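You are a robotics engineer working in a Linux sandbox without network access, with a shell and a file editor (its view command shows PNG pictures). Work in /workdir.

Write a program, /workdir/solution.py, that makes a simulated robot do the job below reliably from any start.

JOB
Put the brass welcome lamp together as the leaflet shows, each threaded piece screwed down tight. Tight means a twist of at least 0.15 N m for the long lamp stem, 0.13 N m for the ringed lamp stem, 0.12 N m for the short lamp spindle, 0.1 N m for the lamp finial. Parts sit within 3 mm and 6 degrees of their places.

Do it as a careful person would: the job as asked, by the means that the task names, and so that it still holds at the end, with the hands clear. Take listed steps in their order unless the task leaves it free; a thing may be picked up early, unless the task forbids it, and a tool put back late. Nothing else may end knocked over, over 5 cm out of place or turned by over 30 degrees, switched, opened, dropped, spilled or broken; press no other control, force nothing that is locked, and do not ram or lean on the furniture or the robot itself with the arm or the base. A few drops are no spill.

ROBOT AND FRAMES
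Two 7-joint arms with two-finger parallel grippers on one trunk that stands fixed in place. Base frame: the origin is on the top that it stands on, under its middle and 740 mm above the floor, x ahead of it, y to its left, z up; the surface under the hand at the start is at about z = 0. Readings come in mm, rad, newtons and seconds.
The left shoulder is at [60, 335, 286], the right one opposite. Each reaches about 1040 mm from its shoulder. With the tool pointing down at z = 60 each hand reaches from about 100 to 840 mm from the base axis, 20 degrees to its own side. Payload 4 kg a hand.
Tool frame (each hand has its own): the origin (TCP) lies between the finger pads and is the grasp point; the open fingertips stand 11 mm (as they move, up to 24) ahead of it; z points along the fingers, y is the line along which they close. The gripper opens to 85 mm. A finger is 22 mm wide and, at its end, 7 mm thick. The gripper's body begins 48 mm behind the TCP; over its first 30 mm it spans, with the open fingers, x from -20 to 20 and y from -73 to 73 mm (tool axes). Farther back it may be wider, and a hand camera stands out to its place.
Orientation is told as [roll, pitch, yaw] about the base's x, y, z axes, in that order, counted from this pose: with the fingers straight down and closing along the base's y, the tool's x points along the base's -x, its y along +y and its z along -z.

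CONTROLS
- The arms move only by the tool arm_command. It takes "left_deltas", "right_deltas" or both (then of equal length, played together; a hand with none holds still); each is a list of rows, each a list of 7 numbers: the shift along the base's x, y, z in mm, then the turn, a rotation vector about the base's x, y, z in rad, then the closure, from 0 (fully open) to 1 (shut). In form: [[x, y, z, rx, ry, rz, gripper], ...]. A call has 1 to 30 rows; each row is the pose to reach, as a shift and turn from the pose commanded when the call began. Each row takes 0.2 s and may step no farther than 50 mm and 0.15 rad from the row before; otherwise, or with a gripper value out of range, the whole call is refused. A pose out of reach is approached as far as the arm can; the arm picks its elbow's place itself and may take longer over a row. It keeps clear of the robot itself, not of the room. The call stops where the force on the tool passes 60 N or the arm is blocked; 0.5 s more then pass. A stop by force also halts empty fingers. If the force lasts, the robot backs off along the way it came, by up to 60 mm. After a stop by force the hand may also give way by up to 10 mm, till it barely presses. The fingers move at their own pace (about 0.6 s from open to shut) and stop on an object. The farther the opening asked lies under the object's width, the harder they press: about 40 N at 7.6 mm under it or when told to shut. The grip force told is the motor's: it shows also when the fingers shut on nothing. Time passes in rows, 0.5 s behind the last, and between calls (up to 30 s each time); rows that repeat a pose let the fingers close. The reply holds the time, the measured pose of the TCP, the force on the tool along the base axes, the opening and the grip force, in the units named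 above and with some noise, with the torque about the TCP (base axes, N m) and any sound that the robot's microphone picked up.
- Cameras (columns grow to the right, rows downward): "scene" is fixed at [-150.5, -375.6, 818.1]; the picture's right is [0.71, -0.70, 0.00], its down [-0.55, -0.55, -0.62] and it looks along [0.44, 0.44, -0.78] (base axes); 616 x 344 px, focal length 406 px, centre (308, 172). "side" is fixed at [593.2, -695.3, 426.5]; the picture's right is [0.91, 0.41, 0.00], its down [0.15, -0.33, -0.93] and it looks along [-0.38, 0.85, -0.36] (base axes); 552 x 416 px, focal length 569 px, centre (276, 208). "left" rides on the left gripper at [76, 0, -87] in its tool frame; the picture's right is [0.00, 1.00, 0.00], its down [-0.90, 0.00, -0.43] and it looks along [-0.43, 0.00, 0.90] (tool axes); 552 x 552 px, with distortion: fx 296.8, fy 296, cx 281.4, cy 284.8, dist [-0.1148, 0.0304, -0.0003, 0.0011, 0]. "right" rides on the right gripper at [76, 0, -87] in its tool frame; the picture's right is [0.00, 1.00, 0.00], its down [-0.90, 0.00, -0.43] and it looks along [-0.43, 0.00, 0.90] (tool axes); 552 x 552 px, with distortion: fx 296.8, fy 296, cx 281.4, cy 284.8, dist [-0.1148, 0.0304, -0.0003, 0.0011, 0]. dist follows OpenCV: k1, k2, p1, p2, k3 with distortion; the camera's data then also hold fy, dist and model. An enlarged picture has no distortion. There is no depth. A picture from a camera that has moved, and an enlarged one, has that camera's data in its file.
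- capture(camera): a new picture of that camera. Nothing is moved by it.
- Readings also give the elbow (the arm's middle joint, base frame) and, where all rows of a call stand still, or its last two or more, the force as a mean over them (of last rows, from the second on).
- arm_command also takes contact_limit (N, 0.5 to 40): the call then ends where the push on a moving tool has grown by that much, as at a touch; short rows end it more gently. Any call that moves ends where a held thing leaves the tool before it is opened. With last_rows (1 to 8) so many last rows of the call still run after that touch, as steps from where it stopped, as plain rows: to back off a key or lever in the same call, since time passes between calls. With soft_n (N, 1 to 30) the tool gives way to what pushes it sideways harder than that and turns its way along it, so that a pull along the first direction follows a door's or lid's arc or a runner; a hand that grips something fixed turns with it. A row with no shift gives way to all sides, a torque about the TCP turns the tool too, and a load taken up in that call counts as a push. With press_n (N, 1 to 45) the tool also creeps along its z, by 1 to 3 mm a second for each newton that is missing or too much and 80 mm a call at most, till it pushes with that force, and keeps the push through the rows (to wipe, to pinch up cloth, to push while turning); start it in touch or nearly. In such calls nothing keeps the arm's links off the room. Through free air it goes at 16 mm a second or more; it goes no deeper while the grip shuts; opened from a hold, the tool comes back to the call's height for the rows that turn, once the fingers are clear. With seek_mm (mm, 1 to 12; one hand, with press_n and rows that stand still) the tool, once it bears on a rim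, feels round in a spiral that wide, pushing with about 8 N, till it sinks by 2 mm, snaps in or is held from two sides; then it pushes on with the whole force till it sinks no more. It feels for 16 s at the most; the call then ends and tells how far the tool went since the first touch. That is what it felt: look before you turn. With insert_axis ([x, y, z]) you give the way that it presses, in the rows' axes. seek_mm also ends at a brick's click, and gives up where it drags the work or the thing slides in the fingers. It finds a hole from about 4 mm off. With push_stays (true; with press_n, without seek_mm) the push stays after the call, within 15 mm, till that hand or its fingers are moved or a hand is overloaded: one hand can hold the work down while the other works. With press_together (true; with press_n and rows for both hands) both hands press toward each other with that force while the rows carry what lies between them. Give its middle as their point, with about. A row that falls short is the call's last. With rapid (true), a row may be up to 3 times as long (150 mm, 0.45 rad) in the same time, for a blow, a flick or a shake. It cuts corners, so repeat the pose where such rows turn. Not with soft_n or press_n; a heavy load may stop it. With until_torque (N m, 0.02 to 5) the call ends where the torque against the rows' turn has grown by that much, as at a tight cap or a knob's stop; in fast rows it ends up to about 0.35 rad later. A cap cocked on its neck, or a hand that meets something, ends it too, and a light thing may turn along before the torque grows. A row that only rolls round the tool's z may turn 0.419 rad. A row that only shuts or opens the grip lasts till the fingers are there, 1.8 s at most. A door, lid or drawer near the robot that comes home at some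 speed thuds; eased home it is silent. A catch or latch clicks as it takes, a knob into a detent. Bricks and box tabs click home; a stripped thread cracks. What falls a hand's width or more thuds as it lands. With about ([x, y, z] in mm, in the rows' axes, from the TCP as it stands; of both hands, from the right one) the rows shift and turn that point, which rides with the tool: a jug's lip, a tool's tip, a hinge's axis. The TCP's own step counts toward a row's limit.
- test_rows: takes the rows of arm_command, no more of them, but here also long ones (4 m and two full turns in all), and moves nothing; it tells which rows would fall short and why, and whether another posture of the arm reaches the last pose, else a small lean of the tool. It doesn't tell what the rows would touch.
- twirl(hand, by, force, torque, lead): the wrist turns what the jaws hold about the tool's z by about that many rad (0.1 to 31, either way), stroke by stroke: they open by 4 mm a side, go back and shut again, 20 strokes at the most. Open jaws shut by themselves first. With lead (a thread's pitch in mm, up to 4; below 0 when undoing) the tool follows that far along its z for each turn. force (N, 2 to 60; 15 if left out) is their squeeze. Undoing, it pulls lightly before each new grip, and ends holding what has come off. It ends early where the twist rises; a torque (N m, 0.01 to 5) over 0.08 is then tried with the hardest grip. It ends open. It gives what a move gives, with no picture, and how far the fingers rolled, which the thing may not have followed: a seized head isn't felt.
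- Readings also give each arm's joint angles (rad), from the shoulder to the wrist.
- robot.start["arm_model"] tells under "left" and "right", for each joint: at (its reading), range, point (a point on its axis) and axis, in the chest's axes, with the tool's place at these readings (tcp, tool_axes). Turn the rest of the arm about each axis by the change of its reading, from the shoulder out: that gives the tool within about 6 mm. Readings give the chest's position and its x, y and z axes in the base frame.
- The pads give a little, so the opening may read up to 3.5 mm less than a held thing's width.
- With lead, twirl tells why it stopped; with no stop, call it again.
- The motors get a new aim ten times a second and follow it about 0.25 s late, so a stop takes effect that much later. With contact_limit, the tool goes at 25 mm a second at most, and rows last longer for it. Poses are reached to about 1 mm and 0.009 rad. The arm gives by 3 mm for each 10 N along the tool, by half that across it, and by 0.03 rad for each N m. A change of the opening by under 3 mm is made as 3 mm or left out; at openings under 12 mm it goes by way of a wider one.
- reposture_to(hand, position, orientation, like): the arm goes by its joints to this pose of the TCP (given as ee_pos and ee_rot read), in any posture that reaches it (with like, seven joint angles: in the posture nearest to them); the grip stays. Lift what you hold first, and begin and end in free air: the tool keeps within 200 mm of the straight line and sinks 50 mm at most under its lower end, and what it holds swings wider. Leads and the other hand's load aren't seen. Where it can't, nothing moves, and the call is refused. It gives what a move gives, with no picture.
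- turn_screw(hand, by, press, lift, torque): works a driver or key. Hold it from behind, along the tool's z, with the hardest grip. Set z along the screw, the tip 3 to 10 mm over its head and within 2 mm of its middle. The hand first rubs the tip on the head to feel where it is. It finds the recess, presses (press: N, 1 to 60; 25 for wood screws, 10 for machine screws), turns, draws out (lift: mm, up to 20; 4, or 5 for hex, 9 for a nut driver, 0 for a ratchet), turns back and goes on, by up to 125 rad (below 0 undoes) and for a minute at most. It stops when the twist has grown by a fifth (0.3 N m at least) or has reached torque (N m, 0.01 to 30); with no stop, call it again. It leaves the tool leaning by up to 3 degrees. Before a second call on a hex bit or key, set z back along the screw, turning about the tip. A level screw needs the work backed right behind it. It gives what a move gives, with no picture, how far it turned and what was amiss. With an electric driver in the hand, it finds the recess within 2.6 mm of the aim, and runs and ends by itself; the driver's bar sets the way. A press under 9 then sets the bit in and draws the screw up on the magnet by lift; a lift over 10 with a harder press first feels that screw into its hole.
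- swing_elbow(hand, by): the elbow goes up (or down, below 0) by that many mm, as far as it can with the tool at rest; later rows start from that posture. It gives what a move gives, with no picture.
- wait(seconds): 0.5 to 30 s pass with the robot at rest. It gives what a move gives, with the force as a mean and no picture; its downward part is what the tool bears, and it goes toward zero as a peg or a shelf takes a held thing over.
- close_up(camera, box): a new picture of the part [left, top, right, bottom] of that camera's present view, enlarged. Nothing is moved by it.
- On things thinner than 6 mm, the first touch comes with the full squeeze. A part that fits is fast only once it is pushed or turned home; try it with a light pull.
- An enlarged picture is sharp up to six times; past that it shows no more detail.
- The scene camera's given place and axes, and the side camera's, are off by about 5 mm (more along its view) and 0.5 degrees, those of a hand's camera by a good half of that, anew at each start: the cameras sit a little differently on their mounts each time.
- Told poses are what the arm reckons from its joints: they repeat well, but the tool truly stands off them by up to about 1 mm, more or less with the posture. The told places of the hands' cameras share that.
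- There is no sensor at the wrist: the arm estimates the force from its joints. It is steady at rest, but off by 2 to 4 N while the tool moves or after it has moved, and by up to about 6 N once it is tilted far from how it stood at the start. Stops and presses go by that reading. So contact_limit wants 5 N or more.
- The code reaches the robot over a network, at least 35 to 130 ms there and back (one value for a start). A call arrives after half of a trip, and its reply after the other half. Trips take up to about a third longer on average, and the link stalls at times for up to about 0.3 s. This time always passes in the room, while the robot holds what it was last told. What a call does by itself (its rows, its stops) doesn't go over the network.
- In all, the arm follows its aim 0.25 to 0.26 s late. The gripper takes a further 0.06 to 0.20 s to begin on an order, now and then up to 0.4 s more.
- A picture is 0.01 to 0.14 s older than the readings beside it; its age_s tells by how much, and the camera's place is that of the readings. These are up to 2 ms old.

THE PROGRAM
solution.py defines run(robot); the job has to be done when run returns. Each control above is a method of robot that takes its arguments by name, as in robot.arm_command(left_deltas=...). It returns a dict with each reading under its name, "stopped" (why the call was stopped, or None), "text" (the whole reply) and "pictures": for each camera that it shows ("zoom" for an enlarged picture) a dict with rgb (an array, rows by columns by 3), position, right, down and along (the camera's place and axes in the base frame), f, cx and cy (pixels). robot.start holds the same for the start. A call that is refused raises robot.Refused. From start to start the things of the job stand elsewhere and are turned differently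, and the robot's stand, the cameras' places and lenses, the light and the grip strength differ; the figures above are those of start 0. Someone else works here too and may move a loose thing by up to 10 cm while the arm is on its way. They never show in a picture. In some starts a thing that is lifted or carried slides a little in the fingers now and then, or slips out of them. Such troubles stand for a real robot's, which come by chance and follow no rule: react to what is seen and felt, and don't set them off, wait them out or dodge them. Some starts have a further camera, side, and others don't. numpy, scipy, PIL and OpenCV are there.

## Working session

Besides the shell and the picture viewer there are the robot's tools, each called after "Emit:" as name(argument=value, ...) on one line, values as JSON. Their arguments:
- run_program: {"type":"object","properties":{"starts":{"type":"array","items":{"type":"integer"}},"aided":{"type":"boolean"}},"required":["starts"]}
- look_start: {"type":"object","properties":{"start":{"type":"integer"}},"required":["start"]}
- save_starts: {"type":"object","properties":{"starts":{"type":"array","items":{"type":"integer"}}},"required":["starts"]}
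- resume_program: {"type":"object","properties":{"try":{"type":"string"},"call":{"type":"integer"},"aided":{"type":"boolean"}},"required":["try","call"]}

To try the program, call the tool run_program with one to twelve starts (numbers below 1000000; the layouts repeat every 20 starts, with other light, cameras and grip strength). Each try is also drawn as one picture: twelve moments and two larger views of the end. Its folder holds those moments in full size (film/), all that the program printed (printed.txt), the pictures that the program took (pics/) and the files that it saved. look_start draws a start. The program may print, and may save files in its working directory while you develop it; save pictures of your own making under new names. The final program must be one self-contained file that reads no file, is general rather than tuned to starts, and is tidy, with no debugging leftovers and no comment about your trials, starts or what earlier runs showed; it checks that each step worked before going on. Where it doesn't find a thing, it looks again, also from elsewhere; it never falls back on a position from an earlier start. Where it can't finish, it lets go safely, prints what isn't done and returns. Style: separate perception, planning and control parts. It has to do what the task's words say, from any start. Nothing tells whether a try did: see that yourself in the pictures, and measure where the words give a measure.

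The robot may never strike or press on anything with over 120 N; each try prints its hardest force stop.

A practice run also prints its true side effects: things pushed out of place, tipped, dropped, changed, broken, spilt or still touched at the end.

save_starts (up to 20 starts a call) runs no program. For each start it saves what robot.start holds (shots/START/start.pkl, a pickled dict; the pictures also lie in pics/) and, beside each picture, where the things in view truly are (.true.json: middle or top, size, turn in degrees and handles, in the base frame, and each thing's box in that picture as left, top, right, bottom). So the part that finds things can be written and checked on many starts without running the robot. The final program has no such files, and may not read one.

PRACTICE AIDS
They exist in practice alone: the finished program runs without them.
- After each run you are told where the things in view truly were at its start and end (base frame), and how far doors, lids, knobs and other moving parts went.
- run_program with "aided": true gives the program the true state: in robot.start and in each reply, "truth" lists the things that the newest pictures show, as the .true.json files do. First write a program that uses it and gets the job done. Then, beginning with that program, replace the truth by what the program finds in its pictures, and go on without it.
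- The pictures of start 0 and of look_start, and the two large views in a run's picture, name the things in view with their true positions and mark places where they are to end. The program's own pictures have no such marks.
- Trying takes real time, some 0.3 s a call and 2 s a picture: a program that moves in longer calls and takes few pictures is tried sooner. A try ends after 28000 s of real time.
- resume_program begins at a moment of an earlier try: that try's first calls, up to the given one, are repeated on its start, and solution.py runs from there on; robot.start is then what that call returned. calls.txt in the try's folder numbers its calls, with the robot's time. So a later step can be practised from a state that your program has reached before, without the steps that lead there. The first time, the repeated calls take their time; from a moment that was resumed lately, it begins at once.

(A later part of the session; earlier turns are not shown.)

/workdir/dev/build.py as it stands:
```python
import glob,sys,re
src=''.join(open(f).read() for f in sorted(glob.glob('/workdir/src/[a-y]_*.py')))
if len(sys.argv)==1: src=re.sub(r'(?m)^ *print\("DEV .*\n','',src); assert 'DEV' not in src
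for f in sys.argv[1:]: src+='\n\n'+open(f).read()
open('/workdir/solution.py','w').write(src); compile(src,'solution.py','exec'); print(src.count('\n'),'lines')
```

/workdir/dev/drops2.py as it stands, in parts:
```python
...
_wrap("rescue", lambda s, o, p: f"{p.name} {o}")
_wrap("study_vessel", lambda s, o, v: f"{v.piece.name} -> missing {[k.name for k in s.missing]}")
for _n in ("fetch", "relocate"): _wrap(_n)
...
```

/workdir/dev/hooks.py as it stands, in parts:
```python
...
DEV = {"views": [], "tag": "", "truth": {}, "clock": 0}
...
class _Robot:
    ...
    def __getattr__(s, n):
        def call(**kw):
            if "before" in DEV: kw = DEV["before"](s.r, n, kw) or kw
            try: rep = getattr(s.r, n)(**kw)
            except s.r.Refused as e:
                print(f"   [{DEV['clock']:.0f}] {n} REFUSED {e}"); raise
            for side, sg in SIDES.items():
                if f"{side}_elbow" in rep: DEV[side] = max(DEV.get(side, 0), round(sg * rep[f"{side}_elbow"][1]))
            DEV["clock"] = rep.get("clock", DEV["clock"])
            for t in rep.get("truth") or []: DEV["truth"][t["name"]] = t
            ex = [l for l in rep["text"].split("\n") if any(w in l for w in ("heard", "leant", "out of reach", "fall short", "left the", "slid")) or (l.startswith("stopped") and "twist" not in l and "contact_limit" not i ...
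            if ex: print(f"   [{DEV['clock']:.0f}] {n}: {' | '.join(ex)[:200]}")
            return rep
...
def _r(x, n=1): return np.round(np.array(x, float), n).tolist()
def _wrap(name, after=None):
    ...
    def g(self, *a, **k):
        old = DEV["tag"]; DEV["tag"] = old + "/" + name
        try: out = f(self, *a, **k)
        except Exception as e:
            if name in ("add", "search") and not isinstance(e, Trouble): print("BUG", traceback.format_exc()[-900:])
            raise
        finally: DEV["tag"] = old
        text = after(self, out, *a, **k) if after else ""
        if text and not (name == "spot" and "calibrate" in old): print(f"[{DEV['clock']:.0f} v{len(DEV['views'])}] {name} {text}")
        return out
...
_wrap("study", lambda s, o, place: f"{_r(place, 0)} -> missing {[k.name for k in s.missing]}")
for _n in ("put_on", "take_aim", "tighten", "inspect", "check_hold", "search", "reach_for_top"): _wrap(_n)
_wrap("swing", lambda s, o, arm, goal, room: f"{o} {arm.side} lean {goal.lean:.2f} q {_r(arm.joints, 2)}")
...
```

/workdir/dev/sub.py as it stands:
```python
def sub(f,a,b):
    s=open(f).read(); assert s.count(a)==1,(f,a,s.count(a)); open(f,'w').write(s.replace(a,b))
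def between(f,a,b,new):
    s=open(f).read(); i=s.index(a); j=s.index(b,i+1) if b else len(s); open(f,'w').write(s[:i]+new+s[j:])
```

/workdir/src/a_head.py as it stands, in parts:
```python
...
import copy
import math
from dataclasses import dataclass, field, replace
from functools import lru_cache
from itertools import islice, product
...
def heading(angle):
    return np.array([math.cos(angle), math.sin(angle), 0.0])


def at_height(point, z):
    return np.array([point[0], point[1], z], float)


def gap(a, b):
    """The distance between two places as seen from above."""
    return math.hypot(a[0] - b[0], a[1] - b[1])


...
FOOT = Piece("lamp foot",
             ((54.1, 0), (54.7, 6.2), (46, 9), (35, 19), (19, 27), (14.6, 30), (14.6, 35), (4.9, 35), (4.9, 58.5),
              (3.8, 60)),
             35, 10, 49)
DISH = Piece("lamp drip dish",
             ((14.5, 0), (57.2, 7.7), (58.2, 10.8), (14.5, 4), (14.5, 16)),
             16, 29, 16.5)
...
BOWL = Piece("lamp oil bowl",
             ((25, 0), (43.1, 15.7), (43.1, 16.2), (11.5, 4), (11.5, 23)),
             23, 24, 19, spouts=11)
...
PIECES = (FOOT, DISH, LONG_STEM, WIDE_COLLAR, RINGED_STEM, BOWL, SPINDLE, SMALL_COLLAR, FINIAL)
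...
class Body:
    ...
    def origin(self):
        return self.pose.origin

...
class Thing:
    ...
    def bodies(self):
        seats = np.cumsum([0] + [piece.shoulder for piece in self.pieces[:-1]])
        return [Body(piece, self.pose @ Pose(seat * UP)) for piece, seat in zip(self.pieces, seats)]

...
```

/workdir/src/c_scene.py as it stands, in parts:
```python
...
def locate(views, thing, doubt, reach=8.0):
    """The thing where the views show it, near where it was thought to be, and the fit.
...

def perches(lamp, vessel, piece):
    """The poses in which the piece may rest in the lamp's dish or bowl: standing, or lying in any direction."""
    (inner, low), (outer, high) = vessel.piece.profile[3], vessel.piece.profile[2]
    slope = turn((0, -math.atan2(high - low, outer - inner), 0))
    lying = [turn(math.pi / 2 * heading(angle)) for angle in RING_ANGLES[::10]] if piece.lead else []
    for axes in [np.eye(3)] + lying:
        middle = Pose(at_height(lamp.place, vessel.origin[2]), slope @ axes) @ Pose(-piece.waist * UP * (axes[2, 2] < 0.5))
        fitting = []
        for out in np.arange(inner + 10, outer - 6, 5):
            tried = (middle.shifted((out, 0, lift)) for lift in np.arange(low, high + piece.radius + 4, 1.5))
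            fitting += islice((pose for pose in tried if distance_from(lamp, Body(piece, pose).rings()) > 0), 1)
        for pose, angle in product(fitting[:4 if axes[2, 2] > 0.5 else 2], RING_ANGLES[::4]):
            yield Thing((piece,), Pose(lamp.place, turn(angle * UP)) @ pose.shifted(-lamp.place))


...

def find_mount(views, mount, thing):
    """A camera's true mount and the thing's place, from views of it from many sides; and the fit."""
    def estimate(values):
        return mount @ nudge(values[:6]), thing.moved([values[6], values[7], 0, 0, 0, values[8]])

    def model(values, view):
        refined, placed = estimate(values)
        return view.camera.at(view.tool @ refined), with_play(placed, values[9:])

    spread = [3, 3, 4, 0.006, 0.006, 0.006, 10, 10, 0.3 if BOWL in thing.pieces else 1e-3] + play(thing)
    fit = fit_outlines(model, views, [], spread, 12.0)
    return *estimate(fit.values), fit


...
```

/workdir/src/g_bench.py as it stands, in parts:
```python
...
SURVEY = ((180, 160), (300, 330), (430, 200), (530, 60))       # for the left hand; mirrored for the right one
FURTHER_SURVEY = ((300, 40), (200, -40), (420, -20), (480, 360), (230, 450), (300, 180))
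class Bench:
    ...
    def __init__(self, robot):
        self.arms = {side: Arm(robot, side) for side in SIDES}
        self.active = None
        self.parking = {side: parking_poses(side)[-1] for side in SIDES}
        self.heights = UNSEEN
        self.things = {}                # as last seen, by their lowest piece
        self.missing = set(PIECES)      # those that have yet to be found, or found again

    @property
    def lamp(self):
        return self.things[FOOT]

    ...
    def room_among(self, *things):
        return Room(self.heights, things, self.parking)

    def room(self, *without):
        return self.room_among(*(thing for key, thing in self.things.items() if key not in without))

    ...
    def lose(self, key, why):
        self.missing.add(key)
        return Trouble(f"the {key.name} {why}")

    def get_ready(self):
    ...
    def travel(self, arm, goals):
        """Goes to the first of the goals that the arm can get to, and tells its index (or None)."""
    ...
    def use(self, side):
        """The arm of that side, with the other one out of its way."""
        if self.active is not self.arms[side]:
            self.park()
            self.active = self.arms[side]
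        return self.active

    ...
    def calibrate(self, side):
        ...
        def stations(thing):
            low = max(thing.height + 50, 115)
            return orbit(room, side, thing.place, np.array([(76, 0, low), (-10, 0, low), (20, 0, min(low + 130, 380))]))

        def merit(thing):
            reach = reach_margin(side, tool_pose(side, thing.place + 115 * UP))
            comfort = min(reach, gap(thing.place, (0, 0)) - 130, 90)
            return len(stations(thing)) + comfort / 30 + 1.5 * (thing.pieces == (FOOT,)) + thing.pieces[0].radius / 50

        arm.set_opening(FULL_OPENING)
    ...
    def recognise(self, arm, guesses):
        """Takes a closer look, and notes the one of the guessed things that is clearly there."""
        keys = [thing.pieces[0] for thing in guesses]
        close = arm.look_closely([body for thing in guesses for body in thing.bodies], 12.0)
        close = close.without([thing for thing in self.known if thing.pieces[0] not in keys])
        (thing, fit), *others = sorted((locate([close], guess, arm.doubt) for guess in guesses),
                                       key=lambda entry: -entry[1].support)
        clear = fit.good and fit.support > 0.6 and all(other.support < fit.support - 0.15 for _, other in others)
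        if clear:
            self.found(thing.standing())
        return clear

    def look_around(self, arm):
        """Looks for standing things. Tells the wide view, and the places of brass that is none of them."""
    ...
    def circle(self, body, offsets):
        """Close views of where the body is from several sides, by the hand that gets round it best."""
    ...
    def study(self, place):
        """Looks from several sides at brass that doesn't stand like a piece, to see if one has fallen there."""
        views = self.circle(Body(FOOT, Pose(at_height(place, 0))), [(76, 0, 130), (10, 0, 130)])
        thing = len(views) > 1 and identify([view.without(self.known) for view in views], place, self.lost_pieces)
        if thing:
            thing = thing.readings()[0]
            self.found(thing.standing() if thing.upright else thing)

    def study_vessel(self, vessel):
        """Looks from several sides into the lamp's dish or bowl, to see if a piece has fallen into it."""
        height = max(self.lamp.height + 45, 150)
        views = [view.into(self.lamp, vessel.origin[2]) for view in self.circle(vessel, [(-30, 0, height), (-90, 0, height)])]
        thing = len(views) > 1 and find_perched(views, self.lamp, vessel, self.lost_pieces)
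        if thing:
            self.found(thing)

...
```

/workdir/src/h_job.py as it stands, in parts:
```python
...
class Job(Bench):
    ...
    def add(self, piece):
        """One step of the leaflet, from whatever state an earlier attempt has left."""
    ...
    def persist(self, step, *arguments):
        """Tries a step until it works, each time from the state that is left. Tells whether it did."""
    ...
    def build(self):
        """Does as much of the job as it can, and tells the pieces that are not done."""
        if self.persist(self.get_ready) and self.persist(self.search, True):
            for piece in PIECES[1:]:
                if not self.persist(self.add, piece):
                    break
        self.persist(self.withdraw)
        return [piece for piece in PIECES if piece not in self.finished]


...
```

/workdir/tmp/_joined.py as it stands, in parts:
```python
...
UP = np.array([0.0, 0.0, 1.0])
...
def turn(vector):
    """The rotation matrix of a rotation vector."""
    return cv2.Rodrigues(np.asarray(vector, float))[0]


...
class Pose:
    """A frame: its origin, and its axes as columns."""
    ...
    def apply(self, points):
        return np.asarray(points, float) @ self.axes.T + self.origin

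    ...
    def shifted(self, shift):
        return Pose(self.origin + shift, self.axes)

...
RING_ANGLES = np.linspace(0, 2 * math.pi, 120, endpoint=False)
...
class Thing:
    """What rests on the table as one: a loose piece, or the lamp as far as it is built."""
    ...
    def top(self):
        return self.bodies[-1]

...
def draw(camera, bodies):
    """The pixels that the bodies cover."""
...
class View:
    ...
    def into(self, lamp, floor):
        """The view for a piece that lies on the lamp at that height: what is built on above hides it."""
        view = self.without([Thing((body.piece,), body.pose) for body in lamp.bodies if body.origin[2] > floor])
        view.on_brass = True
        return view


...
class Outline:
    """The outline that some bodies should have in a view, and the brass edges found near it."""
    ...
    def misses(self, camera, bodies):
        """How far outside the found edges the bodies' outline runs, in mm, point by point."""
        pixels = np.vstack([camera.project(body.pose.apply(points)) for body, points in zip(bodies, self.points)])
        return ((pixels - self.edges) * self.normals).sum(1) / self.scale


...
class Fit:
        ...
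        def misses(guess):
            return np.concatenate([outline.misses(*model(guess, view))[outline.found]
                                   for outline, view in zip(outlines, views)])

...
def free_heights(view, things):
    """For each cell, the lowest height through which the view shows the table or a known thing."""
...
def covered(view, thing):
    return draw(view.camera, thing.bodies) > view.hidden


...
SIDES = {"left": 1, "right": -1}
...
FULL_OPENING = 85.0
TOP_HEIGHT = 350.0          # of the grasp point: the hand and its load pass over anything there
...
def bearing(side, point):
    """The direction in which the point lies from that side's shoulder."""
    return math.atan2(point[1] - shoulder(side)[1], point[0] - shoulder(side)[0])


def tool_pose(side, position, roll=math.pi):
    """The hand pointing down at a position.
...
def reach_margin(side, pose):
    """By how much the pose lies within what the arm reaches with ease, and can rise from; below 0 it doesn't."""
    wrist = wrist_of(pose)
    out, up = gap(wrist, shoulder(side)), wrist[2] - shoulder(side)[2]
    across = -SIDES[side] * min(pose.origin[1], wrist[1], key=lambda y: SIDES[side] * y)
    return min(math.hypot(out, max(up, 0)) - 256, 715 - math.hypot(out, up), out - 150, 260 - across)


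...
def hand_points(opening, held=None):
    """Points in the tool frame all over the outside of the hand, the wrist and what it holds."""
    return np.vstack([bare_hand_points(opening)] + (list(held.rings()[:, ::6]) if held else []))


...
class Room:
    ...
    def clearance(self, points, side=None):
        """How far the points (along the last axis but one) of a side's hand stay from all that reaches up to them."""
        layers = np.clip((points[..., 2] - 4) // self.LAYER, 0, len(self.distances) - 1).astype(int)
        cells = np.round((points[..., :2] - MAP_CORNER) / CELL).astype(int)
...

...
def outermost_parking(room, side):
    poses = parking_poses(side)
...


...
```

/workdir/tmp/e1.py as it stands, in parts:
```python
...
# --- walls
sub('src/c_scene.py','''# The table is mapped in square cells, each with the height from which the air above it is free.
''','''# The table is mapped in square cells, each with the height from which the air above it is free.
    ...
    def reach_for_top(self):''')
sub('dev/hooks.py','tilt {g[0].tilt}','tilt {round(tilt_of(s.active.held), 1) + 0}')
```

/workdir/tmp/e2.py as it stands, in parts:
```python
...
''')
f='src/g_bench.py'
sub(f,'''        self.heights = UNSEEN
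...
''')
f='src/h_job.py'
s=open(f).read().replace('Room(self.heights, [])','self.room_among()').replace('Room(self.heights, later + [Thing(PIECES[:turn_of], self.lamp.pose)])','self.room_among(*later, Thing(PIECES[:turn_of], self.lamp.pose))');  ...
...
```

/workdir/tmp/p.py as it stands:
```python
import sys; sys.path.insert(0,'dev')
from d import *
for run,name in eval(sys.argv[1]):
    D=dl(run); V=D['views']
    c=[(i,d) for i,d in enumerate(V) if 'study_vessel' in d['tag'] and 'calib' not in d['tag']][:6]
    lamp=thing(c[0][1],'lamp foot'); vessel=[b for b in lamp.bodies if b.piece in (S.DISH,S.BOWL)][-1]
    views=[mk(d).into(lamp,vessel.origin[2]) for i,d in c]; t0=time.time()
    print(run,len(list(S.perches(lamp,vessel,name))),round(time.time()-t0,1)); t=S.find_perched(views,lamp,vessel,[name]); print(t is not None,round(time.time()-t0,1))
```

View /workdir/tmp/m1.png

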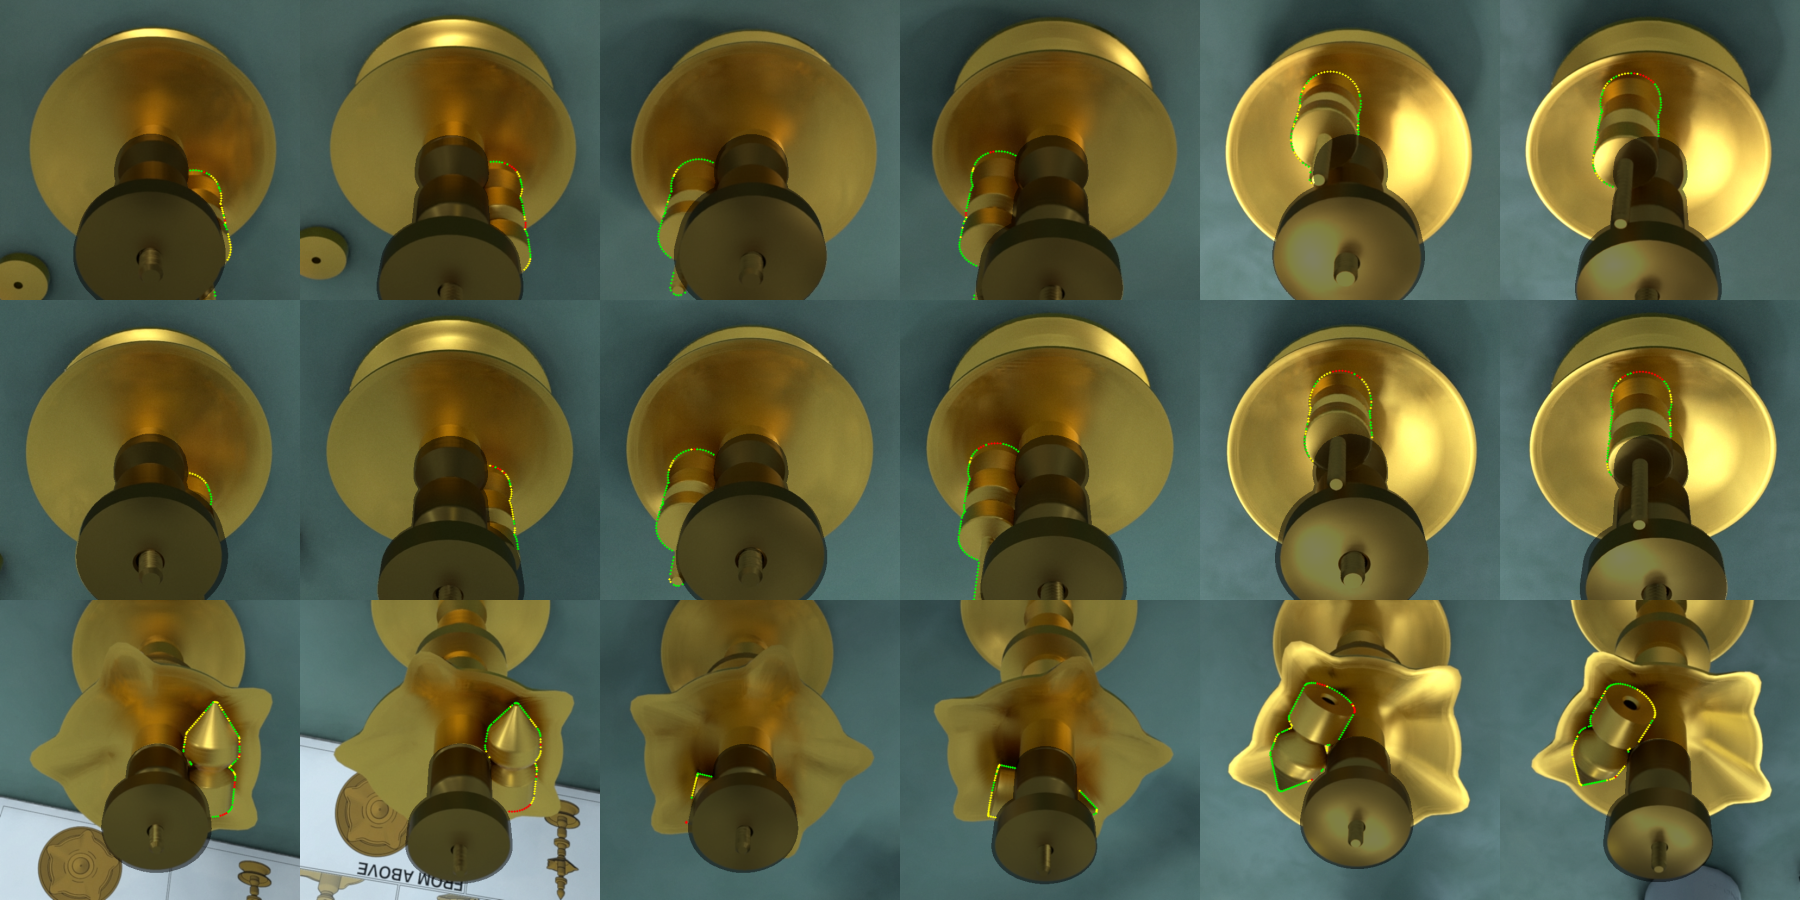

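```bash
cd /workdir && cat > tmp/e.py <<'E'
import sys; sys.path.insert(0,'dev')
from sub import *
between('src/c_scene.py','def perches(','def find_mount(','''def perches(vessel, piece):
    """The poses in which the piece may rest in the lamp's dish or bowl: standing, or lying beside the stem."""
    core, floor = vessel.piece.profile[-2]
    poses = [Pose(np.zeros(3))]
    for way, middle in product((1, -1), (0.3, 0.4, 0.5) if piece.lead else ()):
        poses.append(Pose(np.array([0, way * middle * piece.height, piece.radius]), turn((way * math.pi / 2, 0, 0))))
    for pose, out, angle in product(poses, np.arange(core + piece.radius - 1, vessel.piece.radius - 10, 5),
                                    RING_ANGLES[::3]):
        yield Thing((piece,), Pose(vessel.origin, turn(angle * UP)) @ pose.shifted((out, 0, floor)))


def find_perched(views, vessel, pieces):
    """Which of the pieces rests in the lamp's dish or bowl, by views from several sides; or None."""
    def promise(thing):
        hits = []
        for view in views:
            outline = Outline(view, view.camera, thing.bodies, 2.0)
            hits += list(outline.found & (np.abs(outline.misses(view.camera, thing.bodies)) < 2))
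        return sum(hits) / (len(hits) + 100)

    found = []
    for piece in pieces:
        for guess in sorted(perches(vessel, piece), key=promise, reverse=True)[:12]:
            thing, fit = locate(views, guess, (3.0, 0.15), 5.0)
            print("DEV perched", piece.name, round(promise(guess), 2), round(fit.support, 2), round(fit.agreement, 2), fit.points, np.round(thing.top.pose.apply(piece.height / 2 * UP), 1), np.round(thing.pose.axes[:, 2], 2))
            if fit.good and fit.points > 150 and fit.support > 0.7:
                found.append((fit.support, thing))
    return max(found, key=lambda entry: entry[0])[1] if found else None


''')
sub('src/g_bench.py','find_perched(views, self.lamp, vessel, self.lost_pieces)','find_perched(views, vessel, self.lost_pieces)')
sub('tmp/p.py','S.perches(lamp,vessel,name)','S.perches(vessel,name)')
sub('tmp/p.py','S.find_perched(views,lamp,vessel,[name])','S.find_perched(views,vessel,[name])')
E
python3 tmp/e.py; python3 tmp/p.py "[('027_start1',S.RINGED_STEM),('027_start2',S.FINIAL),('027_start9',S.RINGED_STEM)]" | cut -c13-
```

```text
400 0.0
ringed lamp stem 0.59 0.92 0.97 356 [262.8 212.5  77.7] [-0.  0.  1.]
ringed lamp stem 0.58 0.92 0.97 356 [262.8 212.5  77.7] [-0.  0.  1.]
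ringed lamp stem 0.58 0.93 0.97 358 [262.8 212.5  77.7] [-0.  0.  1.]
ringed lamp stem 0.44 0.54 0.72 145 [268.9 205.   86.7] [ 0.09 -0.09  0.99]
ringed lamp stem 0.42 0.66 0.87 259 [263.2 213.   77.2] [-0.07 -0.11  0.99]
ringed lamp stem 0.4 0.32 0.51 316 [295.1 208.9  46.9] [ 0.74 -0.67 -0.04]
ringed lamp stem 0.38 0.38 0.49 207 [239.5 223.6  80.3] [0.02 0.03 1.  ]
ringed lamp stem 0.38 0.33 0.51 304 [225.9 212.7  44.7] [-0.8  -0.6  -0.04]
ringed lamp stem 0.38 0.29 0.46 293 [296.2 208.6  50.2] [ 0.64 -0.77 -0.08]
ringed lamp stem 0.38 0.3 0.45 284 [253.4 228.8  52.4] [0.84 0.48 0.24]
ringed lamp stem 0.37 0.29 0.46 263 [226.3 213.9  46.1] [-0.88 -0.44 -0.18]
ringed lamp stem 0.37 0.93 0.97 358 [262.8 212.5  77.7] [-0.  0.  1.]

400 0.0
lamp finial 0.79 0.91 0.96 468 [284.7 -50.3 187.4] [-0.96 -0.27  0.01]
lamp finial 0.71 0.91 0.96 469 [284.7 -50.3 187.4] [-0.96 -0.27  0.01]
lamp finial 0.66 0.91 0.96 468 [284.7 -50.3 187.4] [-0.96 -0.27  0.01]
lamp finial 0.63 0.91 0.96 468 [284.7 -50.3 187.4] [-0.96 -0.27  0.01]
lamp finial 0.63 0.62 0.78 357 [282.8 -47.7 185.1] [-0.86 -0.51  0.01]
lamp finial 0.62 0.91 0.96 469 [284.7 -50.3 187.4] [-0.96 -0.27  0.01]
lamp finial 0.61 0.54 0.74 272 [285.8 -49.5 187.4] [ 0.78  0.61 -0.16]
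lamp finial 0.61 0.91 0.96 469 [284.7 -50.3 187.4] [-0.96 -0.27  0.01]
lamp finial 0.6 0.51 0.77 274 [292.7 -48.5 185.5] [ 0.98  0.18 -0.05]
lamp finial 0.59 0.62 0.87 310 [299.  -46.2 187.4] [0.96 0.29 0.03]
lamp finial 0.59 0.5 0.75 298 [288.6 -44.3 184.8] [-0.93 -0.38  0.03]
lamp finial 0.59 0.58 0.77 336 [283.7 -49.  184.9] [-0.81 -0.59 -0.01]

400 0.0
ringed lamp stem 0.7 0.86 0.93 302 [333.3  89.2  77.6] [-0.01  0.    1.  ]
ringed lamp stem 0.61 0.87 0.93 302 [333.3  89.2  77.6] [-0.01  0.    1.  ]
ringed lamp stem 0.47 0.68 0.83 203 [336.1  84.9  82.5] [ 0.03 -0.03  1.  ]
ringed lamp stem 0.45 0.86 0.93 302 [333.3  89.2  77.6] [-0.01  0.    1.  ]
ringed lamp stem 0.42 0.5 0.71 205 [335.9  92.2  71. ] [-0.1  -0.07  0.99]
ringed lamp stem 0.41 0.31 0.46 293 [365.3  81.1  52. ] [ 0.71 -0.7  -0.  ]
ringed lamp stem 0.4 0.29 0.42 283 [364.5  85.5  51.9] [ 0.49 -0.87 -0.06]
ringed lamp stem 0.4 0.32 0.51 311 [324.6 107.7  51.2] [0.92 0.39 0.05]
ringed lamp stem 0.39 0.28 0.42 274 [342.  104.3  51.5] [-0.7   0.71 -0.08]
ringed lamp stem 0.39 0.31 0.5 298 [365.2  78.1  51.7] [ 0.38 -0.92 -0.1 ]
ringed lamp stem 0.39 0.31 0.53 318 [351.6  95.1  49.7] [-0.72  0.69  0.02]
ringed lamp stem 0.39 0.32 0.49 311 [367.8  70.   52.7] [ 0.35 -0.91 -0.24]
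```

```bash
cd /workdir && cat > tmp/e.py <<'E'
import sys; sys.path.insert(0,'dev')
from sub import *
f='src/g_bench.py'
sub('src/a_head.py','import math\n','import math\nfrom collections import Counter\n')
sub(f,'''        self.missing = set(PIECES)      # those that have yet to be found, or found again
''','''        self.missing = set(PIECES)      # those that have yet to be found, or found again
        self.losses = Counter()         # how often each was not where it was thought to be
''')
sub(f,'''        self.missing.add(key)
        return Trouble''','''        self.missing.add(key)
        self.losses[key] += 1
        return Trouble''')
sub(f,'''            reach = reach_margin(side, tool_pose(side, thing.place + 115 * UP))
            comfort = min(reach, gap(thing.place, (0, 0)) - 130, 90)
            return len(stations(thing)) + comfort / 30 + 1.5 * (thing.pieces == (FOOT,)) + thing.pieces[0].radius / 50
''','''            key, reach = thing.pieces[0], reach_margin(side, tool_pose(side, thing.place + 115 * UP))
            comfort = min(reach, gap(thing.place, (0, 0)) - 130, 90)
            plainness = 1.5 * (thing.pieces == (FOOT,)) + key.radius / 50 - 2 * self.losses[key]
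            return len(stations(thing)) + comfort / 30 + plainness
''')
sub(f,'''        clear = fit.good and fit.support > 0.6 and all(other.support < fit.support - 0.15 for _, other in others)
        if clear:
''','''        in_sight = covered(close, thing).sum() > 0.6 * draw(close.camera, thing.bodies).sum()
        clear = in_sight and fit.good and fit.support > max([0.6] + [other.support + 0.15 for _, other in others])
        if clear:
''')
between(f,'    def study_vessel(',None,'''    def study_vessels(self):
        """Looks from several sides into the lamp's bowl and dish, to see if a piece has fallen into them."""
        for vessel in [] if FOOT in self.missing or self.laden else self.lamp.bodies[::-1]:
            if self.missing and vessel.piece in (DISH, BOWL):
                height = max(self.lamp.height + 45, 150)
                views = [view.into(self.lamp, vessel.origin[2])
                         for view in self.circle(vessel, [(-30, 0, height), (-90, 0, height)])]
                thing = len(views) > 1 and find_perched(views, vessel, self.lost_pieces)
                if thing:
                    self.found(thing)

    def scan(self, side, position):
        """Looks down from a position and maps the table. Tells the places of brass that it doesn't recognise."""
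        pose = tool_pose(side, position, math.pi - bearing(side, position))
        clear = reach_margin(side, pose) > 0 and self.room().clearance(pose.apply(hand_points(FULL_OPENING)), side) > 20
        if not clear or self.travel(self.use(side), [pose]) is None:
            return []
        wide, strays = self.look_around(self.active)
        self.heights = np.minimum(self.heights, free_heights(wide, self.known))
        self.parking[side] = outermost_parking(self.room_among(), side)
        return strays

    def survey(self):
        """Maps the whole table, and notes the pieces that stand on it."""
        for side, (x, y) in product(SIDES, SURVEY):
            self.scan(side, (x, SIDES[side] * y, TOP_HEIGHT))

    def search(self):
        """Looks until all missing things are found: where they were lost, in the lamp, then all over the table."""
        sides = sorted(SIDES, key=lambda side: self.arms[side] is not self.active)[:1 if self.laden else 2]
        lost = [thing.place for key, thing in self.things.items() if key in self.missing]
        near = [(side, at_height(place - back * heading(bearing(side, place)), 320))
                for side, place, back in product(sides, lost[:3], (30, -50))]
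        far = [(side, (x, SIDES[side] * y, TOP_HEIGHT))
               for spots, order in ((SURVEY, sides), (FURTHER_SURVEY, sides[::-1])) for side in order for x, y in spots]
        studied = []
        for lookouts in (near, far):
            for side, position in lookouts:
                strays = self.scan(side, position) if self.missing else []
                for place in sorted(strays, key=lambda place: min((gap(place, old) for old in lost), default=0)):
                    mapped = self.room_among().clearance(at_height(place, 0)[None]) > 4
                    if self.missing and mapped and not self.laden and all(gap(place, old) > 25 for old in studied):
                        studied.append(place)
                        self.study(place)
            self.study_vessels()
''')
sub('src/h_job.py','self.persist(self.search, True)','self.persist(self.survey)')
sub('dev/drops2.py','''_wrap("study_vessel", lambda s, o, v: f"{v.piece.name} -> missing {[k.name for k in s.missing]}")''','''_wrap("study_vessels")''')
sub('dev/hooks.py','''                if f"{side}_elbow" in rep: DEV[side] = max(DEV.get(side, 0), round(sg * rep[f"{side}_elbow"][1]))
''','''                if f"{side}_elbow" in rep:
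                    e = round(sg * rep[f"{side}_elbow"][1])
                    if e > 425 and e > DEV.get("e" + side, 0) + 10: print(f"   [{DEV['clock']:.0f}] ELBOW {side} {e} {n} {DEV['tag']} at {_r(rep[side + '_ee_pos'], 0)} q {_r(rep[side + '_joint angles'], 2)}")
                    DEV[side] = max(DEV.get(side, 0), e); DEV["e" + side] = e
''')
sub('dev/hooks.py','if name in ("add", "search")','if name in ("add", "search", "survey")')
sub('dev/hooks.py','"search", "reach_for_top")','"search", "reach_for_top", "survey", "scan", "park")')
E
python3 tmp/e.py; grep -n "whole_table\|lookouts" src/*.py dev/*.py; git -C . status 2>/dev/null | head -1; sed -n '/def search/,$p' src_bak_1030/g_bench.py; cat dev/stats.py
```

```text
src/g_bench.py:240:        for lookouts in (near, far):
src/g_bench.py:241:            for side, position in lookouts:
    def search(self, whole_table=False):
        """Looks from above until all missing things are found, and maps the table on the way."""
        looks_due = 2 * len(SURVEY) if whole_table else 0
        studied = []
        for side, pose in self.lookouts(whole_table):
            if not self.missing and looks_due <= 0:
                break
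            if self.travel(self.use(side), [pose]) is None:
                continue
            looks_due -= 1
            wide, strays = self.look_around(self.active)
            self.heights = np.minimum(self.heights, free_heights(wide, self.known))
            bare = self.room_among()
            self.parking[side] = outermost_parking(bare, side)
            lost = [thing.place for key, thing in self.things.items() if key in self.missing]
            for place in sorted(strays, key=lambda place: min((gap(place, old) for old in lost), default=0)):
                new = bare.clearance(at_height(place, 0)[None]) > 4 and all(gap(place, old) > 25 for old in studied)
                if self.missing and new and looks_due <= 0 and not self.laden:
                    studied.append(place)
                    self.study(place)
import sys,glob,re,numpy as np,collections
np.set_printoptions(suppress=True,linewidth=200,precision=2)
N=lambda s:[float(x) for x in re.findall(r'-?\d+\.?\d*(?:e-?\d+)?',s)]
st=collections.defaultdict(lambda:collections.defaultdict(list))
for f in sorted(glob.glob(f'runs/{sys.argv[1]}_*/printed.txt')):
    piece=None; tw=0; ev=[]
    for l in open(f):
        m=re.search(r'pick_up (\w+) (.*) roll (\S+) tilt (\S+) .* w (\S+) F (\S+)',l)
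        if m:
            piece=m[2]; tw=0; st[piece]['w'].append(float(m[5]))
            if float(m[4]): ev.append(f'tilt {piece} {m[4]}')
        elif l.startswith('DEV hold'):
            v=N(l); st[piece]['hold'].append(v[:3]+[v[6]])
            if abs(v[2])>1.5 or v[6]<v[13]-.08: ev.append(f'slide {piece} {v[:7]} {v[7:]}' if v[6]<v[13]-.08 else f'slide {piece} {v[2]:.1f}')
        elif l.startswith('DEV depth'): st[piece]['depth'].append(N(l)[:3])
        elif l.startswith('DEV twirl'): tw+=N(l)[0]
        elif l.startswith('DEV seat'):
            v=N(l); st[piece]['seat'].append([v[2],v[3]*100,v[5]])
            if tw: st[piece]['tw'].append(tw)
        elif 'put_down' in l: ev.append(f'moved {piece}')
        elif not re.match(r'\[\d+ v|DEV|\.|The lamp is put|solution.py|\s+return|---|END|\s+\[\d+\] test_rows',l) : ev.append(l.strip()[:150])
    print(f.split('/')[1],'|'.join(ev)[:int(sys.argv[2]) if len(sys.argv)>2 else 700])
for p,d in st.items():
    print(p)
    for k,v in d.items(): v=np.array(v); print('   ',k,len(v),'min',v.min(0).round(2),'med',np.median(v,0).round(2),'max',v.max(0).round(2))
```

```bash
cd /workdir && python3 dev/build.py dev/hooks.py dev/drops2.py
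```

```text
2067 lines
```

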